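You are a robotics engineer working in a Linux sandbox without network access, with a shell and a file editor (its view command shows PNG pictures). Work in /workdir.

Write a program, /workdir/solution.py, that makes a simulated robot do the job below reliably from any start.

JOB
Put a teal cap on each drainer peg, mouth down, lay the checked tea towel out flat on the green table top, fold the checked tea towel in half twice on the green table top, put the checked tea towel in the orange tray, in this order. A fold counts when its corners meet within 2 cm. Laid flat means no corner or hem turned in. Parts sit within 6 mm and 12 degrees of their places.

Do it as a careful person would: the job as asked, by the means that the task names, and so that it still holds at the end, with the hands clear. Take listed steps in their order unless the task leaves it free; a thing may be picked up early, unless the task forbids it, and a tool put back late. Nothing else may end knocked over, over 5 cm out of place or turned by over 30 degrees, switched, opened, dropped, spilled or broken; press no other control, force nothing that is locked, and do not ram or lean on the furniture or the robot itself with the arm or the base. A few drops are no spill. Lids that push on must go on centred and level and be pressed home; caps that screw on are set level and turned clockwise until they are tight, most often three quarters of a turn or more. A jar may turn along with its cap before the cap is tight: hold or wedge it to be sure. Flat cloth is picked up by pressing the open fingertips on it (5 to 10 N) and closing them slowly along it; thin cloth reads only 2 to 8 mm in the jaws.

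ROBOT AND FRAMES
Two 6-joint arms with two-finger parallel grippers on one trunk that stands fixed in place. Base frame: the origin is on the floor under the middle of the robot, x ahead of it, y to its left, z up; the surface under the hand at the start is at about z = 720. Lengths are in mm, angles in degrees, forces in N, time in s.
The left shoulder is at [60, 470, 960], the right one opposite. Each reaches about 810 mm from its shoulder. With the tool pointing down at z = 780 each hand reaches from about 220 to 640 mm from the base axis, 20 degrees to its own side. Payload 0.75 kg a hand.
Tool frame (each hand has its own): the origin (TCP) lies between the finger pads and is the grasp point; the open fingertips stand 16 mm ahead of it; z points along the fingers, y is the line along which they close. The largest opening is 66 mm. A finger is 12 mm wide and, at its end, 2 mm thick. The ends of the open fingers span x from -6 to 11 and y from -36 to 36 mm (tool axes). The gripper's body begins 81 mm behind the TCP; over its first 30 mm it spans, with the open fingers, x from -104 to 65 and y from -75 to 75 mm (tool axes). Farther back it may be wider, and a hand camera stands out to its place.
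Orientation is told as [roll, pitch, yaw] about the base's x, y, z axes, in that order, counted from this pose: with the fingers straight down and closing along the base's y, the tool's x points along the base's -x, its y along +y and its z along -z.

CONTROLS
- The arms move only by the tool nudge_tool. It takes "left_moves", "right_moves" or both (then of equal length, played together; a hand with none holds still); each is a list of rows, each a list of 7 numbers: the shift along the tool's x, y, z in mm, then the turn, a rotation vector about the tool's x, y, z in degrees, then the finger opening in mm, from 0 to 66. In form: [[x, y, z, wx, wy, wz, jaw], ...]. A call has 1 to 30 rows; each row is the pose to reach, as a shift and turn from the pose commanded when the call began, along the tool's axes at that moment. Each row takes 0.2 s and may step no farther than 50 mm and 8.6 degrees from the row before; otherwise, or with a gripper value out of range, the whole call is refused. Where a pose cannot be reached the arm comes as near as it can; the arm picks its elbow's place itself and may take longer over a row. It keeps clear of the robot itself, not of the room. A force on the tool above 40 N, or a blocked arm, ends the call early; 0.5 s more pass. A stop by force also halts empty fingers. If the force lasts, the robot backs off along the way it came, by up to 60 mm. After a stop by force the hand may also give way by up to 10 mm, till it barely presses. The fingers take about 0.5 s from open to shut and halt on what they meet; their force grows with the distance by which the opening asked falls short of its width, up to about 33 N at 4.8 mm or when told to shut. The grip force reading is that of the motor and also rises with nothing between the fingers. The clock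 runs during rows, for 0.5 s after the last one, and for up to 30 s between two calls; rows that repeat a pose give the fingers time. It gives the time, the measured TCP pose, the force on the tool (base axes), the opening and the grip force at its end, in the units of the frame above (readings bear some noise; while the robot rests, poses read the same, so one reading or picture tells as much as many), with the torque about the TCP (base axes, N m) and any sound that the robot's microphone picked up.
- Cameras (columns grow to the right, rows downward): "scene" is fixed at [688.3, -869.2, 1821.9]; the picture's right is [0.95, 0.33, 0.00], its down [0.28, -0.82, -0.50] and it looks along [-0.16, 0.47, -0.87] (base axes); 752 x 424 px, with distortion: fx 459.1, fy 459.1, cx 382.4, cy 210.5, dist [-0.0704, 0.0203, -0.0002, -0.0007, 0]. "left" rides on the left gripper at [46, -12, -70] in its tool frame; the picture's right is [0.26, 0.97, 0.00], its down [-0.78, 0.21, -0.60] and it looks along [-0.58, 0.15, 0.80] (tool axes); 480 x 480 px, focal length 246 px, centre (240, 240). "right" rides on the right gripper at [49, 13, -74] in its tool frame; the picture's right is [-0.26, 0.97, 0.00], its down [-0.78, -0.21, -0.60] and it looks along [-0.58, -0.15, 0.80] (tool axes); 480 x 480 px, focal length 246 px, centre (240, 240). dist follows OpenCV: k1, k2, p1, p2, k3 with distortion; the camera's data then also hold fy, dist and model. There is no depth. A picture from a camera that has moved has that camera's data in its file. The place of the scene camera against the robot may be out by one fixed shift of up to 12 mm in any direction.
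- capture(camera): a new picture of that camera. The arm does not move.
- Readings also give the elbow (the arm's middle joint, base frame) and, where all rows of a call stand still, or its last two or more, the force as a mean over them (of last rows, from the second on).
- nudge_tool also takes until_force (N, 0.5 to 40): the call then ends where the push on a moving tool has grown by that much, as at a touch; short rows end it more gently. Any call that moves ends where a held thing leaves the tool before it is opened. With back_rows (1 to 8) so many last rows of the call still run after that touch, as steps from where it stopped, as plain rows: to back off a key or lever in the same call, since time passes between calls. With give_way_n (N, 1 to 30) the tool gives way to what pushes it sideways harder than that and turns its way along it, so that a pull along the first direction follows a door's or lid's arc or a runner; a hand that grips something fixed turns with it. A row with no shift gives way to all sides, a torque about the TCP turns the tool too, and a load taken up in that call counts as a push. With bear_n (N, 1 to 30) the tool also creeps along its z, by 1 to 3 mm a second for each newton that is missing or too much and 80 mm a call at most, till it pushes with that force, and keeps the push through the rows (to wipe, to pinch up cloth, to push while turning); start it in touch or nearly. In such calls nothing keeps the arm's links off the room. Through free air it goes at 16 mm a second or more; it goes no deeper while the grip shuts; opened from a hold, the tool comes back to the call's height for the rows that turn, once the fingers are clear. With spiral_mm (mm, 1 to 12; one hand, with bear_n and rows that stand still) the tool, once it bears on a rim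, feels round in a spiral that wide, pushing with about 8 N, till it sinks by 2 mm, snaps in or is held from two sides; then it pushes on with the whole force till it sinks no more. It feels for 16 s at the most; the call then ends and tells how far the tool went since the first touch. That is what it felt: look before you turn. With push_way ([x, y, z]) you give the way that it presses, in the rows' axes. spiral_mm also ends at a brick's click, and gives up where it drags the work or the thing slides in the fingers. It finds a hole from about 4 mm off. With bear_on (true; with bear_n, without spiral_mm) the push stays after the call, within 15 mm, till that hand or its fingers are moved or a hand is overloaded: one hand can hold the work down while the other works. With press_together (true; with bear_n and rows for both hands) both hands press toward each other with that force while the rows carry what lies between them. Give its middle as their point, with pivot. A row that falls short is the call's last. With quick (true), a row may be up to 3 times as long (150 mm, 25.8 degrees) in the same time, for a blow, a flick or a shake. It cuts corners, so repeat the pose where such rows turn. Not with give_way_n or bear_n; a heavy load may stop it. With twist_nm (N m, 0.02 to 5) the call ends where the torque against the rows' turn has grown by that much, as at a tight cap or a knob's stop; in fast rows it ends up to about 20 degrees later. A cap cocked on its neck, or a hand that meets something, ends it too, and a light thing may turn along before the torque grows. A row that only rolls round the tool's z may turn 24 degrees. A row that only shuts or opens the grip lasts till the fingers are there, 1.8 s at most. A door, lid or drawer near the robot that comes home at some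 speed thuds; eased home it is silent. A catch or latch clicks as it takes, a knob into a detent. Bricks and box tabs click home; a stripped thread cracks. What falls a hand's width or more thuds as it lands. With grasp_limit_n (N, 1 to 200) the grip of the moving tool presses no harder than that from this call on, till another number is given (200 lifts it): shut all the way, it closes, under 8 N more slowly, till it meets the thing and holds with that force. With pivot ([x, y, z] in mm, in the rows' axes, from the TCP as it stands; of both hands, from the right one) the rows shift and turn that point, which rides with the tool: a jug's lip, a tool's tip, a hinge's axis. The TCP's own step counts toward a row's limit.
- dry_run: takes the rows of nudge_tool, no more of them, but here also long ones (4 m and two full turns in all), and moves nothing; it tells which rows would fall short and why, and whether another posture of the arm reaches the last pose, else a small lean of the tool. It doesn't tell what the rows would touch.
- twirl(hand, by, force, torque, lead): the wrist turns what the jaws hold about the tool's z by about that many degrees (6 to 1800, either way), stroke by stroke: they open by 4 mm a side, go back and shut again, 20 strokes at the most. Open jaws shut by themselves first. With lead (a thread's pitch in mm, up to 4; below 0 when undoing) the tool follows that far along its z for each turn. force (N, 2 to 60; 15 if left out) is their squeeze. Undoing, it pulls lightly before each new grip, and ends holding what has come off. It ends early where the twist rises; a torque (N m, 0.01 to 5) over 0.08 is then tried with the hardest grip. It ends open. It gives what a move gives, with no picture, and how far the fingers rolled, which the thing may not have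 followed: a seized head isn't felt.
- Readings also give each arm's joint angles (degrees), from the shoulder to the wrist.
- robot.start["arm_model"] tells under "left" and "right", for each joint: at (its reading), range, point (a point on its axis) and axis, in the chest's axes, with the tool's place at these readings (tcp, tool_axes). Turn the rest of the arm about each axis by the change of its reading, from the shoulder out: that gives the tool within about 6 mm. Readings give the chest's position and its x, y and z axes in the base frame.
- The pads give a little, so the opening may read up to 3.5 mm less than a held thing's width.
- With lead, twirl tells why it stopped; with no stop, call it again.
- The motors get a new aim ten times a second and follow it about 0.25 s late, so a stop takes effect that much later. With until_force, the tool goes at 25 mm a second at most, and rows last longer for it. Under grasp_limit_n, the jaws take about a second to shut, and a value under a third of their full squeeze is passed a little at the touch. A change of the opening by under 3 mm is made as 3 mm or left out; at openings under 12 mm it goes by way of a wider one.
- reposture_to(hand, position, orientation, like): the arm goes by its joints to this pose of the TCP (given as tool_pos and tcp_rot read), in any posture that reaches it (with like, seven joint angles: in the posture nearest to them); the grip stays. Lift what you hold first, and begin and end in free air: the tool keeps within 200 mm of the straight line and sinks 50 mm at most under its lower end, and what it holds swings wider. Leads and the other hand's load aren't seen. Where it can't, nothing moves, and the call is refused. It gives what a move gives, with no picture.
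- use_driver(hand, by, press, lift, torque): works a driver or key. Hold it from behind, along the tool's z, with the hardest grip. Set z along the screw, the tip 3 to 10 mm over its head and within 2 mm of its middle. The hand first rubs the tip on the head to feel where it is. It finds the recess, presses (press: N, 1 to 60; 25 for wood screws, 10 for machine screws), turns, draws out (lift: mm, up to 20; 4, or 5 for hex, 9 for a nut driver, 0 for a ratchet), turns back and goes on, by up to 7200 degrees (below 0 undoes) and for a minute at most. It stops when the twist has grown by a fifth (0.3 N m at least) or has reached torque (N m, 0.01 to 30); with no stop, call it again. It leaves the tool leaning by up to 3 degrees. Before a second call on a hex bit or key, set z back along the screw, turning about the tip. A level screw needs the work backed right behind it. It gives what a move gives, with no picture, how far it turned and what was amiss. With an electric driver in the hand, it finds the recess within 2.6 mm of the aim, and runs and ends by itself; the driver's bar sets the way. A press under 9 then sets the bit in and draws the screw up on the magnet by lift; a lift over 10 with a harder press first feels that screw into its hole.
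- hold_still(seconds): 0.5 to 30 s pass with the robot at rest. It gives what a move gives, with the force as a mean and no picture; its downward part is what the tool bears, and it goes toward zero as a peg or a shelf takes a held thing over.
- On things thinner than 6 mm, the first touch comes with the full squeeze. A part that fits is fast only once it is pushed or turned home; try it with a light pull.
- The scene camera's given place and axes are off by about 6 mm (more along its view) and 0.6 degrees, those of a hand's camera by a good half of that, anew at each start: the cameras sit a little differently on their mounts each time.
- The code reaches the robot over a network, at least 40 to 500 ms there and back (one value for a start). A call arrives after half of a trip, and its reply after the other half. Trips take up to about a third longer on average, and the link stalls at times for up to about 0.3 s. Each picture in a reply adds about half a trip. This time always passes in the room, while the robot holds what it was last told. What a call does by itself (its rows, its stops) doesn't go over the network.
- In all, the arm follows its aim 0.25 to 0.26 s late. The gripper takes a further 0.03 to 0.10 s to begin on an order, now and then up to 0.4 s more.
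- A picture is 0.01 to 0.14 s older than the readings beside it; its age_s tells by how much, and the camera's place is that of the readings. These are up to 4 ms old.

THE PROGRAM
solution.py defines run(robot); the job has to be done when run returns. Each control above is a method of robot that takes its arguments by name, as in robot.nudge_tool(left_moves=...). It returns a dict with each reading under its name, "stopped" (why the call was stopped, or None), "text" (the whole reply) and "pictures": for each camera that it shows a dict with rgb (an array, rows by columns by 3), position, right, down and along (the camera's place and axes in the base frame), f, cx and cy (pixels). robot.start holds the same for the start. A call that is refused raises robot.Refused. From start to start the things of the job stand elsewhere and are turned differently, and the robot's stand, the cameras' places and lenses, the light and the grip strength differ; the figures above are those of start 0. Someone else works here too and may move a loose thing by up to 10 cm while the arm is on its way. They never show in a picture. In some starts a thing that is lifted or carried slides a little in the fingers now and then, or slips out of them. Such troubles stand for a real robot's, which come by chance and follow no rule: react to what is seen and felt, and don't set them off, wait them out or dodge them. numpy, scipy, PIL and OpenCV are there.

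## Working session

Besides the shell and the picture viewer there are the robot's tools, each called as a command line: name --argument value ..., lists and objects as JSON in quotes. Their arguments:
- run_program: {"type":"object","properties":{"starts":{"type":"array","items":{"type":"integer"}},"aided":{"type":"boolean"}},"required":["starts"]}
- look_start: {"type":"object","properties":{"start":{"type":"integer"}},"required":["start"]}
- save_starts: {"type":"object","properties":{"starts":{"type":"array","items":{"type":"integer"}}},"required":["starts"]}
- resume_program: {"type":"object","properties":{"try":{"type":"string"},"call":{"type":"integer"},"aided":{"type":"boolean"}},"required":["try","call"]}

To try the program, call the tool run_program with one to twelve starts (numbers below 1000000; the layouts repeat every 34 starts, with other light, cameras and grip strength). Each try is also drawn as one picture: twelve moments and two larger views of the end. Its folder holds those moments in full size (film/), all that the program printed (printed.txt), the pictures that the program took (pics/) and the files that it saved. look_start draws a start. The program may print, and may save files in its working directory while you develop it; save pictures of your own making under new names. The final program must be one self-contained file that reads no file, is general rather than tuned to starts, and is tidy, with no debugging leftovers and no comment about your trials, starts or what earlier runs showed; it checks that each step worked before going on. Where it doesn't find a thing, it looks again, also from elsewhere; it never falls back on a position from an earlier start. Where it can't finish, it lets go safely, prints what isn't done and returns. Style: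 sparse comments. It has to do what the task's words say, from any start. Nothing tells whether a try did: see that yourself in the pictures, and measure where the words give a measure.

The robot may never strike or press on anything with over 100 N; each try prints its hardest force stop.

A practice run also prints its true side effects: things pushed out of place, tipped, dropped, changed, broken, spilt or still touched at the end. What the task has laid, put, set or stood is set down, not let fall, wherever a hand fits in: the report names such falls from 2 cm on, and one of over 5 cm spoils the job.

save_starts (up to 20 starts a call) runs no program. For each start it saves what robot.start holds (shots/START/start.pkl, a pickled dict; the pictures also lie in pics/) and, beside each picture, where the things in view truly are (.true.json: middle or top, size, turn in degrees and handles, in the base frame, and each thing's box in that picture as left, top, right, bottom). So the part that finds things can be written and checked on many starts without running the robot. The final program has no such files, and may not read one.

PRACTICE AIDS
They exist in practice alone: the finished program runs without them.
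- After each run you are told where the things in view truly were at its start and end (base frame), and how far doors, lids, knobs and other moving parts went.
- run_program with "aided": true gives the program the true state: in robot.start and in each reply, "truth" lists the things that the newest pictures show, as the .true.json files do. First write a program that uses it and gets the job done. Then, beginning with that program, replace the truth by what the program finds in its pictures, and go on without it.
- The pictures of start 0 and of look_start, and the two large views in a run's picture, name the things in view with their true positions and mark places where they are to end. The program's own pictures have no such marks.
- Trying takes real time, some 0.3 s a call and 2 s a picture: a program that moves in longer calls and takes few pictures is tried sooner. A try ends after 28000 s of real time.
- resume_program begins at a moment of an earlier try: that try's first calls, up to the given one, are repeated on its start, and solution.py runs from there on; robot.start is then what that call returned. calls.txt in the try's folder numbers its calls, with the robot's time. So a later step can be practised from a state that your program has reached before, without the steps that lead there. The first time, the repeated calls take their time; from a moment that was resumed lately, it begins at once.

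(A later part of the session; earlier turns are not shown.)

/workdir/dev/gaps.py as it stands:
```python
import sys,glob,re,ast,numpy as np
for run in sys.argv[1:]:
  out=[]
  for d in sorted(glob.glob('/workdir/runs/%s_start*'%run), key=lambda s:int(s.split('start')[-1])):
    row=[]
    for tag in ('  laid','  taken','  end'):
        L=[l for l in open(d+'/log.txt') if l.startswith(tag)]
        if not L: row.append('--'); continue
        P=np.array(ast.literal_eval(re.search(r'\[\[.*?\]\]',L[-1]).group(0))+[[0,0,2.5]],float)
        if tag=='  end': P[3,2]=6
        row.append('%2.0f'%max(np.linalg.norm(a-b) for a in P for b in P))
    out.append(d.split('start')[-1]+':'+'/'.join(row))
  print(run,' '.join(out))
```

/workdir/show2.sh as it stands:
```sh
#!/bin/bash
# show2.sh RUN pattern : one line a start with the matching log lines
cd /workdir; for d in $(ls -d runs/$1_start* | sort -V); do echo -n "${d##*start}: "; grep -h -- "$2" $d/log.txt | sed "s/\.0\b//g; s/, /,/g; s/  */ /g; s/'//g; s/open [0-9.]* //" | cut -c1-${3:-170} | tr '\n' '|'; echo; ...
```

run_program --starts '[212,213,214,215,216,217,218,219,220,221,222,223]' --aided true

```text
start 212: the program ran to its end; ended at 379 s after 220 calls; force stops 0; side effects: none; picture: runs/060_start212/film.png
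truly, at the start (base frame, mm): teal bottle cap middle [285.0, -468.0, 734.0], turned -90.0 degrees; teal bottle cap middle [275.0, -409.0, 734.0], turned -40.0 degrees; teal bottle cap middle [285.0, -350.0, 734.0], turned 10.0 degrees; teal bottle cap middle [275.0, -291.0, 734.0], turned 60.0 degrees; teal bottle cap middle [285.0, -232.0, 734.0], turned 110.0 degrees; checked tea towel middle [459.0, 216.0, 721.0], its own corners [[205.0, 77.0, 721.0], [666.0, 37.0, 722.0], [705.0, 351.0, 721.0], [244.0, 391.0, 721.0]], 100% lying open; green table top top [498.0, -150.0, 720.0], turned -90.0 degrees; orange tray top [563.0, -350.0, 724.0], turned 0.0 degrees; cap drainer middle [370.0, -350.0, 746.0], turned 0.0 degrees; draining board middle [328.0, -350.0, 724.0], turned 0.0 degrees; folded yellow t-shirt middle [421.0, -638.0, 751.0], turned -89.0 degrees; folded yellow t-shirt middle [419.0, -635.0, 730.0], turned -91.0 degrees; orange tray middle [563.0, -350.0, 735.0], turned 0.0 degrees
truly, at the end (base frame, mm): teal bottle cap middle [285.0, -468.0, 734.0], turned -90.0 degrees; teal bottle cap middle [275.0, -409.0, 734.0], turned -40.0 degrees; teal bottle cap middle [285.0, -350.0, 734.0], turned 10.0 degrees; teal bottle cap middle [275.0, -291.0, 734.0], turned 60.0 degrees; teal bottle cap middle [285.0, -232.0, 734.0], turned 110.0 degrees; checked tea towel middle [556.0, -374.0, 729.0], its own corners [[471.0, -267.0, 726.0], [471.0, -275.0, 727.0], [465.0, -275.0, 729.0], [473.0, -278.0, 725.0]], 26% lying open; green table top top [498.0, -150.0, 720.0], turned -90.0 degrees; orange tray top [563.0, -350.0, 724.0], turned 0.0 degrees; cap drainer middle [370.0, -350.0, 746.0], turned 0.0 degrees; orange tray middle [563.0, -350.0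, 735.0], turned 0.0 degrees; draining board middle [328.0, -350.0, 724.0], turned 0.0 degrees; folded yellow t-shirt middle [421.0, -638.0, 751.0], turned -89.0 degrees; folded yellow t-shirt middle [419.0, -635.0, 730.0], turned -91.0 degrees
The job is done.

start 213: the program ran to its end; ended at 328 s after 204 calls; force stops 0; side effects: none; picture: runs/060_start213/film.png
truly, at the start (base frame, mm): teal bottle cap middle [285.0, -468.0, 734.0], turned -90.0 degrees; teal bottle cap middle [275.0, -409.0, 734.0], turned -40.0 degrees; teal bottle cap middle [285.0, -350.0, 734.0], turned 10.0 degrees; teal bottle cap middle [275.0, -291.0, 734.0], turned 60.0 degrees; teal bottle cap middle [285.0, -232.0, 734.0], turned 110.0 degrees; checked tea towel middle [445.0, 199.0, 721.0], its own corners [[191.0, 60.0, 721.0], [652.0, 20.0, 722.0], [691.0, 334.0, 721.0], [230.0, 374.0, 721.0]], 100% lying open; green table top top [498.0, -150.0, 720.0], turned -90.0 degrees; orange tray top [563.0, -350.0, 724.0], turned 0.0 degrees; cap drainer middle [370.0, -350.0, 746.0], turned 0.0 degrees; draining board middle [328.0, -350.0, 724.0], turned 0.0 degrees; orange tray middle [563.0, -350.0, 735.0], turned 0.0 degrees; folded yellow t-shirt middle [421.0, -638.0, 751.0], turned -89.0 degrees; folded yellow t-shirt middle [419.0, -635.0, 730.0], turned -91.0 degrees
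truly, at the end (base frame, mm): teal bottle cap middle [285.0, -468.0, 734.0], turned -90.0 degrees; teal bottle cap middle [275.0, -409.0, 734.0], turned -40.0 degrees; teal bottle cap middle [285.0, -350.0, 734.0], turned 10.0 degrees; teal bottle cap middle [275.0, -291.0, 734.0], turned 60.0 degrees; teal bottle cap middle [285.0, -232.0, 734.0], turned 110.0 degrees; checked tea towel middle [559.0, -362.0, 728.0], its own corners [[483.0, -246.0, 726.0], [483.0, -257.0, 728.0], [480.0, -255.0, 730.0], [482.0, -258.0, 725.0]], 27% lying open; green table top top [498.0, -150.0, 720.0], turned -90.0 degrees; orange tray top [563.0, -350.0, 724.0], turned 0.0 degrees; cap drainer middle [370.0, -350.0, 746.0], turned 0.0 degrees; orange tray middle [563.0, -350.0, 735.0], turned 0.0 degrees; draining board middle [328.0, -350.0, 724.0], turned 0.0 degrees; folded yellow t-shirt middle [421.0, -638.0, 751.0], turned -89.0 degrees; folded yellow t-shirt middle [419.0, -635.0, 730.0], turned -91.0 degrees
The job is done.

start 214: the program ran to its end; ended at 327 s after 205 calls; force stops 0; side effects: none; picture: runs/060_start214/film.png
truly, at the start (base frame, mm): teal bottle cap middle [335.0, -518.0, 734.0], turned -90.0 degrees; teal bottle cap middle [325.0, -459.0, 734.0], turned -40.0 degrees; teal bottle cap middle [335.0, -400.0, 734.0], turned 10.0 degrees; teal bottle cap middle [325.0, -341.0, 734.0], turned 60.0 degrees; teal bottle cap middle [335.0, -282.0, 734.0], turned 110.0 degrees; checked tea towel middle [441.0, 204.0, 719.0], its own corners [[227.0, 19.0, 700.0], [678.0, 69.0, 722.0], [656.0, 384.0, 721.0], [233.0, 333.0, 673.0]], 100% lying open; green table top top [548.0, -200.0, 720.0], turned -90.0 degrees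; orange tray top [613.0, -400.0, 724.0], turned 0.0 degrees; cap drainer middle [420.0, -400.0, 746.0], turned 0.0 degrees; draining board middle [378.0, -400.0, 724.0], turned 0.0 degrees
truly, at the end (base frame, mm): teal bottle cap middle [335.0, -518.0, 734.0], turned -90.0 degrees; teal bottle cap middle [325.0, -459.0, 734.0], turned -40.0 degrees; teal bottle cap middle [335.0, -400.0, 734.0], turned 10.0 degrees; teal bottle cap middle [325.0, -341.0, 734.0], turned 60.0 degrees; teal bottle cap middle [335.0, -282.0, 734.0], turned 110.0 degrees; checked tea towel middle [610.0, -422.0, 729.0], its own corners [[534.0, -313.0, 725.0], [534.0, -314.0, 727.0], [529.0, -306.0, 727.0], [533.0, -329.0, 725.0]], 27% lying open; green table top top [548.0, -200.0, 720.0], turned -90.0 degrees; orange tray top [614.0, -399.0, 724.0], turned 0.0 degrees; cap drainer middle [420.0, -400.0, 746.0], turned 0.0 degrees; orange tray middle [614.0, -399.0, 735.0], turned 0.0 degrees; draining board middle [378.0, -400.0, 724.0], turned 0.0 degrees; folded yellow t-shirt middle [471.0, -688.0, 751.0], turned -89.0 degrees; folded yellow t-shirt middle [469.0, -685.0, 730.0], turned -91.0 degrees
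The job is done.

start 215: the program ran to its end; ended at 308 s after 209 calls; force stops 0; side effects: none; picture: runs/060_start215/film.png
truly, at the start (base frame, mm): teal bottle cap middle [335.0, -518.0, 734.0], turned -90.0 degrees; teal bottle cap middle [325.0, -459.0, 734.0], turned -40.0 degrees; teal bottle cap middle [335.0, -400.0, 734.0], turned 10.0 degrees; teal bottle cap middle [325.0, -341.0, 734.0], turned 60.0 degrees; teal bottle cap middle [335.0, -282.0, 734.0], turned 110.0 degrees; checked tea towel middle [497.0, 168.0, 721.0], its own corners [[245.0, 26.0, 721.0], [706.0, -8.0, 722.0], [741.0, 306.0, 721.0], [280.0, 340.0, 721.0]], 100% lying open; green table top top [548.0, -200.0, 720.0], turned -90.0 degrees; orange tray top [613.0, -400.0, 724.0], turned 0.0 degrees; cap drainer middle [420.0, -400.0, 746.0], turned 0.0 degrees; draining board middle [378.0, -400.0, 724.0], turned 0.0 degrees; folded yellow t-shirt middle [471.0, -688.0, 751.0], turned -89.0 degrees; folded yellow t-shirt middle [469.0, -685.0, 730.0], turned -91.0 degrees; orange tray middle [613.0, -400.0, 735.0], turned 0.0 degrees
truly, at the end (base frame, mm): teal bottle cap middle [335.0, -518.0, 734.0], turned -90.0 degrees; teal bottle cap middle [325.0, -459.0, 734.0], turned -40.0 degrees; teal bottle cap middle [335.0, -400.0, 734.0], turned 10.0 degrees; teal bottle cap middle [325.0, -341.0, 734.0], turned 60.0 degrees; teal bottle cap middle [335.0, -282.0, 734.0], turned 110.0 degrees; checked tea towel middle [622.0, -425.0, 728.0], its own corners [[562.0, -302.0, 726.0], [560.0, -309.0, 728.0], [552.0, -308.0, 729.0], [560.0, -315.0, 725.0]], 27% lying open; green table top top [548.0, -200.0, 720.0], turned -90.0 degrees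; orange tray top [613.0, -400.0, 724.0], turned 0.0 degrees; cap drainer middle [420.0, -400.0, 746.0], turned 0.0 degrees; orange tray middle [613.0, -400.0, 735.0], turned 0.0 degrees; draining board middle [378.0, -400.0, 724.0], turned 0.0 degrees; folded yellow t-shirt middle [471.0, -688.0, 751.0], turned -89.0 degrees; folded yellow t-shirt middle [469.0, -685.0, 730.0], turned -91.0 degrees
The job is done.

start 216: the program ran to its end; ended at 428 s after 224 calls; force stops 0; side effects: none; picture: runs/060_start216/film.png
truly, at the start (base frame, mm): teal bottle cap middle [335.0, -518.0, 734.0], turned -90.0 degrees; teal bottle cap middle [325.0, -459.0, 734.0], turned -40.0 degrees; teal bottle cap middle [335.0, -400.0, 734.0], turned 10.0 degrees; teal bottle cap middle [325.0, -341.0, 734.0], turned 60.0 degrees; teal bottle cap middle [335.0, -282.0, 734.0], turned 110.0 degrees; checked tea towel middle [426.0, 154.0, 718.0], its own corners [[233.0, 44.0, 637.0], [609.0, -48.0, 722.0], [684.0, 260.0, 721.0], [233.0, 351.0, 712.0]], 97% lying open; green table top top [548.0, -200.0, 720.0], turned -90.0 degrees; orange tray top [613.0, -400.0, 724.0], turned 0.0 degrees; cap drainer middle [420.0, -400.0, 746.0], turned 0.0 degrees; draining board middle [378.0, -400.0, 724.0], turned 0.0 degrees; orange tray middle [613.0, -400.0, 735.0], turned 0.0 degrees; folded yellow t-shirt middle [471.0, -688.0, 751.0], turned -89.0 degrees; folded yellow t-shirt middle [469.0, -685.0, 730.0], turned -91.0 degrees
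truly, at the end (base frame, mm): teal bottle cap middle [335.0, -518.0, 734.0], turned -90.0 degrees; teal bottle cap middle [325.0, -459.0, 734.0], turned -40.0 degrees; teal bottle cap middle [335.0, -400.0, 734.0], turned 10.0 degrees; teal bottle cap middle [325.0, -341.0, 734.0], turned 60.0 degrees; teal bottle cap middle [335.0, -282.0, 734.0], turned 110.0 degrees; checked tea towel middle [611.0, -407.0, 728.0], its own corners [[537.0, -289.0, 726.0], [537.0, -299.0, 728.0], [531.0, -300.0, 730.0], [537.0, -303.0, 725.0]], 27% lying open; green table top top [548.0, -200.0, 720.0], turned -90.0 degrees; orange tray top [613.0, -400.0, 724.0], turned 0.0 degrees; cap drainer middle [420.0, -400.0, 746.0], turned 0.0 degrees; orange tray middle [613.0, -400.0, 735.0], turned 0.0 degrees; draining board middle [378.0, -400.0, 724.0], turned 0.0 degrees; folded yellow t-shirt middle [471.0, -688.0, 751.0], turned -89.0 degrees; door lever middle [189.0, 722.0, 1021.0], turned to -0.0 degrees (shut 0.0, open 40.0); folded yellow t-shirt middle [469.0, -685.0, 730.0], turned -91.0 degrees
truly, parts that move: door lever turns from 0 (shut) to 40 (open) degrees: -0 at the start, -0 to -0 on the way, -0 at the end
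The job is done.

start 217: the program ran to its end; ended at 343 s after 225 calls; force stops 0; side effects: none; picture: runs/060_start217/film.png
truly, at the start (base frame, mm): teal bottle cap middle [285.0, -518.0, 734.0], turned -90.0 degrees; teal bottle cap middle [275.0, -459.0, 734.0], turned -40.0 degrees; teal bottle cap middle [285.0, -400.0, 734.0], turned 10.0 degrees; teal bottle cap middle [275.0, -341.0, 734.0], turned 60.0 degrees; teal bottle cap middle [285.0, -282.0, 734.0], turned 110.0 degrees; checked tea towel middle [387.0, 165.0, 719.0], its own corners [[179.0, -12.0, 688.0], [619.0, 20.0, 722.0], [609.0, 337.0, 721.0], [185.0, 303.0, 674.0]], 99% lying open; green table top top [498.0, -200.0, 720.0], turned -90.0 degrees; orange tray top [563.0, -400.0, 724.0], turned 0.0 degrees; cap drainer middle [370.0, -400.0, 746.0], turned 0.0 degrees; draining board middle [328.0, -400.0, 724.0], turned 0.0 degrees; orange tray middle [563.0, -400.0, 735.0], turned 0.0 degrees; folded yellow t-shirt middle [421.0, -688.0, 751.0], turned -89.0 degrees; folded yellow t-shirt middle [419.0, -685.0, 730.0], turned -91.0 degrees
truly, at the end (base frame, mm): teal bottle cap middle [285.0, -518.0, 734.0], turned -90.0 degrees; teal bottle cap middle [275.0, -459.0, 734.0], turned -40.0 degrees; teal bottle cap middle [285.0, -400.0, 734.0], turned 10.0 degrees; teal bottle cap middle [275.0, -341.0, 734.0], turned 60.0 degrees; teal bottle cap middle [285.0, -282.0, 734.0], turned 110.0 degrees; checked tea towel middle [562.0, -413.0, 728.0], its own corners [[484.0, -301.0, 727.0], [482.0, -310.0, 727.0], [476.0, -311.0, 728.0], [486.0, -309.0, 725.0]], 27% lying open; green table top top [498.0, -200.0, 720.0], turned -90.0 degrees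; orange tray top [563.0, -400.0, 724.0], turned 0.0 degrees; cap drainer middle [370.0, -400.0, 746.0], turned 0.0 degrees; orange tray middle [563.0, -400.0, 735.0], turned 0.0 degrees; draining board middle [328.0, -400.0, 724.0], turned 0.0 degrees; folded yellow t-shirt middle [421.0, -688.0, 751.0], turned -89.0 degrees; folded yellow t-shirt middle [419.0, -685.0, 730.0], turned -91.0 degrees
The job is done.

start 218: the program ran to its end; ended at 303 s after 209 calls; force stops 0; side effects: none; picture: runs/060_start218/film.png
truly, at the start (base frame, mm): teal bottle cap middle [335.0, -518.0, 734.0], turned -90.0 degrees; teal bottle cap middle [325.0, -459.0, 734.0], turned -40.0 degrees; teal bottle cap middle [335.0, -400.0, 734.0], turned 10.0 degrees; teal bottle cap middle [325.0, -341.0, 734.0], turned 60.0 degrees; teal bottle cap middle [335.0, -282.0, 734.0], turned 110.0 degrees; checked tea towel middle [478.0, 176.0, 721.0], its own corners [[266.0, -20.0, 721.0], [723.0, 53.0, 722.0], [684.0, 367.0, 721.0], [228.0, 294.0, 715.0]], 100% lying open; green table top top [548.0, -200.0, 720.0], turned -90.0 degrees; orange tray top [613.0, -400.0, 724.0], turned 0.0 degrees; draining board middle [378.0, -400.0, 724.0], turned 0.0 degrees; cap drainer middle [420.0, -400.0, 746.0], turned 0.0 degrees; orange tray middle [613.0, -400.0, 735.0], turned 0.0 degrees; folded yellow t-shirt middle [471.0, -688.0, 751.0], turned -89.0 degrees; folded yellow t-shirt middle [469.0, -685.0, 730.0], turned -91.0 degrees
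truly, at the end (base frame, mm): teal bottle cap middle [335.0, -518.0, 734.0], turned -90.0 degrees; teal bottle cap middle [325.0, -459.0, 734.0], turned -40.0 degrees; teal bottle cap middle [335.0, -400.0, 734.0], turned 10.0 degrees; teal bottle cap middle [325.0, -341.0, 734.0], turned 60.0 degrees; teal bottle cap middle [335.0, -282.0, 734.0], turned 110.0 degrees; checked tea towel middle [611.0, -410.0, 728.0], its own corners [[527.0, -299.0, 727.0], [530.0, -310.0, 728.0], [524.0, -309.0, 730.0], [529.0, -309.0, 725.0]], 27% lying open; green table top top [548.0, -200.0, 720.0], turned -90.0 degrees; orange tray top [613.0, -400.0, 724.0], turned 0.0 degrees; cap drainer middle [420.0, -400.0, 746.0], turned 0.0 degrees; orange tray middle [613.0, -400.0, 735.0], turned 0.0 degrees; draining board middle [378.0, -400.0, 724.0], turned 0.0 degrees; folded yellow t-shirt middle [471.0, -688.0, 751.0], turned -89.0 degrees; folded yellow t-shirt middle [469.0, -685.0, 730.0], turned -91.0 degrees
The job is done.

start 219: the program ran to its end; ended at 360 s after 199 calls; force stops 0; side effects: none; picture: runs/060_start219/film.png
truly, at the start (base frame, mm): teal bottle cap middle [285.0, -468.0, 734.0], turned -90.0 degrees; teal bottle cap middle [275.0, -409.0, 734.0], turned -40.0 degrees; teal bottle cap middle [285.0, -350.0, 734.0], turned 10.0 degrees; teal bottle cap middle [275.0, -291.0, 734.0], turned 60.0 degrees; teal bottle cap middle [285.0, -232.0, 734.0], turned 110.0 degrees; checked tea towel middle [468.0, 193.0, 721.0], its own corners [[240.0, 15.0, 721.0], [701.0, 50.0, 722.0], [689.0, 366.0, 721.0], [228.0, 331.0, 721.0]], 100% lying open; green table top top [498.0, -150.0, 720.0], turned -90.0 degrees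; orange tray top [563.0, -350.0, 724.0], turned 0.0 degrees; cap drainer middle [370.0, -350.0, 746.0], turned 0.0 degrees; draining board middle [328.0, -350.0, 724.0], turned 0.0 degrees; folded yellow t-shirt middle [421.0, -638.0, 751.0], turned -89.0 degrees; folded yellow t-shirt middle [419.0, -635.0, 730.0], turned -91.0 degrees; orange tray middle [563.0, -350.0, 735.0], turned 0.0 degrees
truly, at the end (base frame, mm): teal bottle cap middle [285.0, -468.0, 734.0], turned -90.0 degrees; teal bottle cap middle [275.0, -409.0, 734.0], turned -40.0 degrees; teal bottle cap middle [285.0, -350.0, 734.0], turned 10.0 degrees; teal bottle cap middle [275.0, -291.0, 734.0], turned 60.0 degrees; teal bottle cap middle [285.0, -232.0, 734.0], turned 110.0 degrees; checked tea towel middle [564.0, -368.0, 729.0], its own corners [[497.0, -247.0, 726.0], [495.0, -260.0, 728.0], [490.0, -254.0, 730.0], [495.0, -259.0, 725.0]], 26% lying open; green table top top [498.0, -150.0, 720.0], turned -90.0 degrees; orange tray top [563.0, -350.0, 724.0], turned 0.0 degrees; cap drainer middle [370.0, -350.0, 746.0], turned 0.0 degrees; orange tray middle [563.0, -350.0, 735.0], turned 0.0 degrees; draining board middle [328.0, -350.0, 724.0], turned 0.0 degrees; folded yellow t-shirt middle [421.0, -638.0, 751.0], turned -89.0 degrees; folded yellow t-shirt middle [419.0, -635.0, 730.0], turned -91.0 degrees
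The job is done.

start 220: the program ran to its end; ended at 312 s after 215 calls; force stops 0; side effects: none; picture: runs/060_start220/film.png
truly, at the start (base frame, mm): teal bottle cap middle [335.0, -518.0, 734.0], turned -90.0 degrees; teal bottle cap middle [325.0, -459.0, 734.0], turned -40.0 degrees; teal bottle cap middle [335.0, -400.0, 734.0], turned 10.0 degrees; teal bottle cap middle [325.0, -341.0, 734.0], turned 60.0 degrees; teal bottle cap middle [335.0, -282.0, 734.0], turned 110.0 degrees; checked tea towel middle [445.0, 167.0, 719.0], its own corners [[227.0, 90.0, 647.0], [604.0, -55.0, 722.0], [715.0, 241.0, 721.0], [275.0, 386.0, 721.0]], 100% lying open; green table top top [548.0, -200.0, 720.0], turned -90.0 degrees; orange tray top [613.0, -400.0, 724.0], turned 0.0 degrees; cap drainer middle [420.0, -400.0, 746.0], turned 0.0 degrees; draining board middle [378.0, -400.0, 724.0], turned 0.0 degrees; folded yellow t-shirt middle [471.0, -688.0, 751.0], turned -89.0 degrees; orange tray middle [613.0, -400.0, 735.0], turned 0.0 degrees; folded yellow t-shirt middle [469.0, -685.0, 730.0], turned -91.0 degrees
truly, at the end (base frame, mm): teal bottle cap middle [335.0, -518.0, 734.0], turned -90.0 degrees; teal bottle cap middle [325.0, -459.0, 734.0], turned -40.0 degrees; teal bottle cap middle [335.0, -400.0, 734.0], turned 10.0 degrees; teal bottle cap middle [325.0, -341.0, 734.0], turned 60.0 degrees; teal bottle cap middle [335.0, -282.0, 734.0], turned 110.0 degrees; checked tea towel middle [618.0, -401.0, 728.0], its own corners [[554.0, -277.0, 726.0], [552.0, -289.0, 728.0], [548.0, -288.0, 730.0], [550.0, -290.0, 725.0]], 27% lying open; green table top top [548.0, -200.0, 720.0], turned -90.0 degrees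; orange tray top [613.0, -400.0, 724.0], turned 0.0 degrees; cap drainer middle [420.0, -400.0, 746.0], turned 0.0 degrees; orange tray middle [613.0, -400.0, 735.0], turned 0.0 degrees; draining board middle [378.0, -400.0, 724.0], turned 0.0 degrees; folded yellow t-shirt middle [471.0, -688.0, 751.0], turned -89.0 degrees; folded yellow t-shirt middle [469.0, -685.0, 730.0], turned -91.0 degrees
The job is done.

start 221: the program ran to its end; ended at 343 s after 210 calls; force stops 0; side effects: none; picture: runs/060_start221/film.png
truly, at the start (base frame, mm): teal bottle cap middle [335.0, -518.0, 734.0], turned -90.0 degrees; teal bottle cap middle [325.0, -459.0, 734.0], turned -40.0 degrees; teal bottle cap middle [335.0, -400.0, 734.0], turned 10.0 degrees; teal bottle cap middle [325.0, -341.0, 734.0], turned 60.0 degrees; teal bottle cap middle [335.0, -282.0, 734.0], turned 110.0 degrees; checked tea towel middle [503.0, 141.0, 721.0], its own corners [[272.0, -33.0, 721.0], [734.0, -6.0, 722.0], [727.0, 311.0, 721.0], [265.0, 283.0, 721.0]], 100% lying open; green table top top [548.0, -200.0, 720.0], turned -90.0 degrees; orange tray top [613.0, -400.0, 724.0], turned 0.0 degrees; draining board middle [378.0, -400.0, 724.0], turned 0.0 degrees; cap drainer middle [420.0, -400.0, 746.0], turned 0.0 degrees
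truly, at the end (base frame, mm): teal bottle cap middle [335.0, -518.0, 734.0], turned -90.0 degrees; teal bottle cap middle [325.0, -459.0, 734.0], turned -40.0 degrees; teal bottle cap middle [335.0, -400.0, 734.0], turned 10.0 degrees; teal bottle cap middle [325.0, -341.0, 734.0], turned 60.0 degrees; teal bottle cap middle [335.0, -282.0, 734.0], turned 110.0 degrees; checked tea towel middle [614.0, -423.0, 728.0], its own corners [[536.0, -306.0, 725.0], [543.0, -314.0, 728.0], [537.0, -315.0, 729.0], [535.0, -320.0, 725.0]], 27% lying open; green table top top [548.0, -200.0, 720.0], turned -90.0 degrees; orange tray top [613.0, -400.0, 724.0], turned 0.0 degrees; cap drainer middle [420.0, -400.0, 746.0], turned 0.0 degrees; orange tray middle [613.0, -400.0, 735.0], turned 0.0 degrees; draining board middle [378.0, -400.0, 724.0], turned 0.0 degrees; folded yellow t-shirt middle [471.0, -688.0, 751.0], turned -89.0 degrees; folded yellow t-shirt middle [469.0, -685.0, 730.0], turned -91.0 degrees
The job is done.

start 222: the program ran to its end; ended at 306 s after 199 calls; force stops 0; side effects: none; picture: runs/060_start222/film.png
truly, at the start (base frame, mm): teal bottle cap middle [335.0, -518.0, 734.0], turned -90.0 degrees; teal bottle cap middle [325.0, -459.0, 734.0], turned -40.0 degrees; teal bottle cap middle [335.0, -400.0, 734.0], turned 10.0 degrees; teal bottle cap middle [325.0, -341.0, 734.0], turned 60.0 degrees; teal bottle cap middle [335.0, -282.0, 734.0], turned 110.0 degrees; checked tea towel middle [450.0, 125.0, 720.0], its own corners [[223.0, -17.0, 681.0], [660.0, -51.0, 722.0], [694.0, 263.0, 721.0], [234.0, 296.0, 717.0]], 100% lying open; green table top top [548.0, -200.0, 720.0], turned -90.0 degrees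; orange tray top [613.0, -400.0, 724.0], turned 0.0 degrees; draining board middle [378.0, -400.0, 724.0], turned 0.0 degrees; cap drainer middle [420.0, -400.0, 746.0], turned 0.0 degrees; orange tray middle [613.0, -400.0, 735.0], turned 0.0 degrees; folded yellow t-shirt middle [471.0, -688.0, 751.0], turned -89.0 degrees; folded yellow t-shirt middle [469.0, -685.0, 730.0], turned -91.0 degrees
truly, at the end (base frame, mm): teal bottle cap middle [335.0, -518.0, 734.0], turned -90.0 degrees; teal bottle cap middle [325.0, -459.0, 734.0], turned -40.0 degrees; teal bottle cap middle [335.0, -400.0, 734.0], turned 10.0 degrees; teal bottle cap middle [325.0, -341.0, 734.0], turned 60.0 degrees; teal bottle cap middle [335.0, -282.0, 734.0], turned 110.0 degrees; checked tea towel middle [614.0, -421.0, 728.0], its own corners [[540.0, -305.0, 725.0], [539.0, -313.0, 728.0], [534.0, -314.0, 729.0], [539.0, -318.0, 725.0]], 26% lying open; green table top top [548.0, -200.0, 720.0], turned -90.0 degrees; orange tray top [613.0, -400.0, 724.0], turned 0.0 degrees; cap drainer middle [420.0, -400.0, 746.0], turned 0.0 degrees; orange tray middle [613.0, -400.0, 735.0], turned 0.0 degrees; draining board middle [378.0, -400.0, 724.0], turned 0.0 degrees; folded yellow t-shirt middle [471.0, -688.0, 751.0], turned -89.0 degrees; folded yellow t-shirt middle [469.0, -685.0, 730.0], turned -91.0 degrees
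The job is done.

start 223: the program ran to its end; ended at 320 s after 204 calls; force stops 0; side effects: none; picture: runs/060_start223/film.png
truly, at the start (base frame, mm): teal bottle cap middle [335.0, -518.0, 734.0], turned -90.0 degrees; teal bottle cap middle [325.0, -459.0, 734.0], turned -40.0 degrees; teal bottle cap middle [335.0, -400.0, 734.0], turned 10.0 degrees; teal bottle cap middle [325.0, -341.0, 734.0], turned 60.0 degrees; teal bottle cap middle [335.0, -282.0, 734.0], turned 110.0 degrees; checked tea towel middle [497.0, 201.0, 721.0], its own corners [[252.0, 48.0, 721.0], [714.0, 34.0, 722.0], [735.0, 350.0, 721.0], [273.0, 364.0, 721.0]], 100% lying open; green table top top [548.0, -200.0, 720.0], turned -90.0 degrees; orange tray top [613.0, -400.0, 724.0], turned 0.0 degrees; draining board middle [378.0, -400.0, 724.0], turned 0.0 degrees; cap drainer middle [420.0, -400.0, 746.0], turned 0.0 degrees; orange tray middle [613.0, -400.0, 735.0], turned 0.0 degrees; folded yellow t-shirt middle [471.0, -688.0, 751.0], turned -89.0 degrees; folded yellow t-shirt middle [469.0, -685.0, 730.0], turned -91.0 degrees
truly, at the end (base frame, mm): teal bottle cap middle [335.0, -518.0, 734.0], turned -90.0 degrees; teal bottle cap middle [325.0, -459.0, 734.0], turned -40.0 degrees; teal bottle cap middle [335.0, -400.0, 734.0], turned 10.0 degrees; teal bottle cap middle [325.0, -341.0, 734.0], turned 60.0 degrees; teal bottle cap middle [335.0, -282.0, 734.0], turned 110.0 degrees; checked tea towel middle [615.0, -408.0, 728.0], its own corners [[536.0, -292.0, 726.0], [542.0, -302.0, 728.0], [538.0, -299.0, 730.0], [536.0, -303.0, 725.0]], 26% lying open; green table top top [548.0, -200.0, 720.0], turned -90.0 degrees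; orange tray top [613.0, -400.0, 724.0], turned 0.0 degrees; cap drainer middle [420.0, -400.0, 746.0], turned 0.0 degrees; orange tray middle [613.0, -400.0, 735.0], turned 0.0 degrees; draining board middle [378.0, -400.0, 724.0], turned 0.0 degrees; folded yellow t-shirt middle [471.0, -688.0, 751.0], turned -89.0 degrees; folded yellow t-shirt middle [469.0, -685.0, 730.0], turned -91.0 degrees
The job is done.
```

```bash
cd /workdir; ./show2.sh 060 "high g\| down \|laid\|shape\|taken\|  end\|TROUBLE\|MOVED" 48; python3 dev/gaps.py 060
```

```text
212:  high guess [-1,-4] found [-8,3] end [-14,-148]| down [[1,-13,26],[-17,-12,31],[-13,0,1]] tip [-| laid [[3,-2,2],[-14,-1,4],[-13,0,1]]| shape top 33 middle [-110,-78]| taken [[0,4,4],[-11,1,4],[-13,1,1]] 3.6 [-82,53| end [[-8,6,9],[-8,0,7],[-11,-2,5]] 66 [-91,75] |
213:  high guess [-3,-7] found [-5,-1] end [-8,-154]| down [[2,-16,34],[-18,-12,34],[-12,-2,1]] tip [| laid [[2,-5,4],[-11,-2,4],[-13,-2,1]]| shape top 26 middle [-114,-79]| taken [[2,-1,4],[-10,0,4],[-12,0,1]] 3.5 [-68,5| end [[-9,3,10],[-11,0,8],[-12,1,5]] 66 [-79,96]|
214:  high guess [2,-5] found [-3,-1] end [-6,-157]| down [[3,-18,28],[-17,-15,31],[-13,-2,1]] tip [| laid [[7,-6,1],[-10,-5,4],[-13,-2,1]]| shape top 35 middle [-108,-81]| taken [[9,-5,1],[-8,-5,4],[-12,-2,1]] 3.5 [-125| end [[7,5,7],[-1,0,7],[-16,1,5]] 65.9 [-79,86] |
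215:  high guess [3,-1] found [-3,-2] end [-10,-153]| down [[-1,-12,27],[-17,-13,32],[-13,-2,1]] tip | laid [[0,-3,3],[-16,-2,6],[-13,-2,1]]| shape top 28 middle [-109,-82]| taken [[-1,2,4],[-14,0,4],[-13,0,1]] 7 [-126,58| end [[-6,10,9],[-7,2,8],[-13,2,5]] 66 [-52,92] |
216:  high guess [2,-6] found [-2,-5] end [-6,-161]| down [[1,-19,35],[-20,-13,35],[-15,-3,1]] tip [| laid [[3,-7,2],[-12,-1,4],[-15,-3,1]]| shape top 27 middle [-114,-80]| taken [[1,-3,2],[-11,0,4],[-14,-1,1]] 2.9 [-122| end [[-11,6,10],[-10,0,8],[-14,0,5]] 65.7 [-76,|
217:  high guess [11,-7] found [2,6] end [-3,-160]| down [[3,-19,31],[-14,-13,30],[-12,-3,1]] tip [| laid [[5,-3,4],[-5,-2,3],[-12,-3,1]]| shape top 28 middle [-106,-82]| taken [[4,-1,3],[-5,-1,3],[-12,-3,1]] 3.7 [-68,| end [[-10,8,8],[-9,2,7],[-8,-2,5]] 66 [-82,96] |
218:  high guess [-1,6] found None end None| down [[1,-17,30],[-19,-15,30],[-13,-1,1]] tip [| laid [[2,-5,4],[-10,-5,4],[-13,-1,1]]| shape top 30 middle [-115,-77]| taken [[0,-3,4],[-10,-5,4],[-12,-2,1]] 3 [-131,| end [[-10,3,10],[-11,-3,8],[-10,-2,5]] 66 [-83,|
219:  high guess [2,2] found [-4,1] end [-9,-151]| down [[1,-12,30],[-18,-12,35],[-12,-1,1]] tip [| laid [[3,-3,2],[-13,0,4],[-13,0,1]]| shape top 44 middle [-114,-77]| taken [[1,-1,3],[-14,1,4],[-12,-1,1]] 3.3 [-91,| end [[-7,7,10],[-13,2,8],[-12,2,5]] 66 [-67,96]|
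220:  high guess [-3,3] found None end None| down [[-1,-12,27],[-21,-11,34],[-12,1,1]] tip [| laid [[4,-6,3],[-12,0,4],[-12,1,1]]| shape top 29 middle [-113,-75]| taken [[3,-5,3],[-12,1,4],[-12,1,1]] 2.4 [-136,| end [[-11,6,10],[-12,2,8],[-13,4,5]] 65.8 [-62,|
221:  high guess [6,-16] found None end None| down [[6,-20,28],[-13,-14,30],[-14,-1,1]] tip [| laid [[5,-12,2],[-9,-7,4],[-14,-1,1]]| shape top 32 middle [-113,-81]| taken [[1,-7,4],[-10,-6,4],[-14,-1,1]] 3.5 [-13| end [[-9,-1,9],[-8,-7,8],[-14,1,5]] 66 [-74,88]|
222:  high guess [9,-4] found None end None| down [[0,-15,29],[-18,-13,33],[-13,-2,1]] tip [| laid [[3,-5,4],[-9,-1,4],[-13,-2,1]]| shape top 27 middle [-110,-82]| taken [[-1,-1,5],[-9,0,4],[-12,-1,1]] 4 [-132,5| end [[-9,6,9],[-8,1,8],[-13,1,5]] 65.9 [-74,89]|
223:  high guess [-1,-6] found None end None| down [[1,-17,28],[-17,-14,33],[-13,-1,1]] tip [| laid [[3,-12,4],[-12,-6,4],[-13,-1,1]]| shape top 28 middle [-114,-80]| taken [[1,-8,3],[-11,-4,4],[-13,0,1]] 3.7 [-123| end [[-7,-2,10],[-10,-6,8],[-11,0,5]] 65.6 [-73|
060 212:17/14/11 213:16/14/12 214:20/21/23 215:16/14/13 216:18/15/14 217:17/16/13 218:16/12/12 219:16/15/13 220:18/16/14 221:22/16/14 222:17/12/13 223:20/16/12
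```

```bash
cd /workdir && ls dev && cat final.sh b.sh
```

```text
base0.py
br.py
calib.pkl
calib2.py
calib_study.py
capdbg.py
caps.py
chg.py
cloth.py
cloth_v1.py
clothdbg.py
col.py
core.py
counter.txt
creep.py
crop.py
dbg.py
dbg2.py
e1.py
e10.py
e11.py
e12.py
e13.py
e14.py
e15.py
e2.py
e3.py
e4.py
e5.py
e6.py
e7.py
e8.py
e9.py
fake.py
fake2.py
fem.py
final_044.py
fing.py
fing2.py
flap.py
flap2.py
flap3.py
flap4.py
fold.py
fold_v1.py
foot.py
fric.py
fric2.py
gaps.py
hems.py
hunt.py
hunt2.py
ik.py
ik2.py
lab2.py
land.py
layouts.py
ld.py
lookouts.py
main.py
mont.py
moved.py
nearc.py
pegdbg.py
pics.py
prev.py
prof.py
putdbg.py
rel.py
resume.txt
slack.py
snap.py
snap1.py
state.py
states
strip.py
sw.py
sw2.py
tr.py
traces.py
variants.txt
x10.py
x11.py
x12.py
x13.py
x2.py
x3.py
x4.py
x5.py
x6.py
x7.py
x8.py
x9.py
#!/bin/bash
cd /workdir/dev; cat core.py caps.py cloth.py fold.py main.py | grep -v '^ *peek(' > ../solution.py; python3 -m py_compile ../solution.py; python3 -m pyflakes ../solution.py; wc -l ../solution.py; date
#!/bin/bash
cd /workdir; ./build.sh core.py caps.py cloth.py fold.py main.py dbg.py dbg2.py "$@" && python3 -m pyflakes solution.py 2>/dev/null | grep -v "redefinition\|imported but" | head
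```

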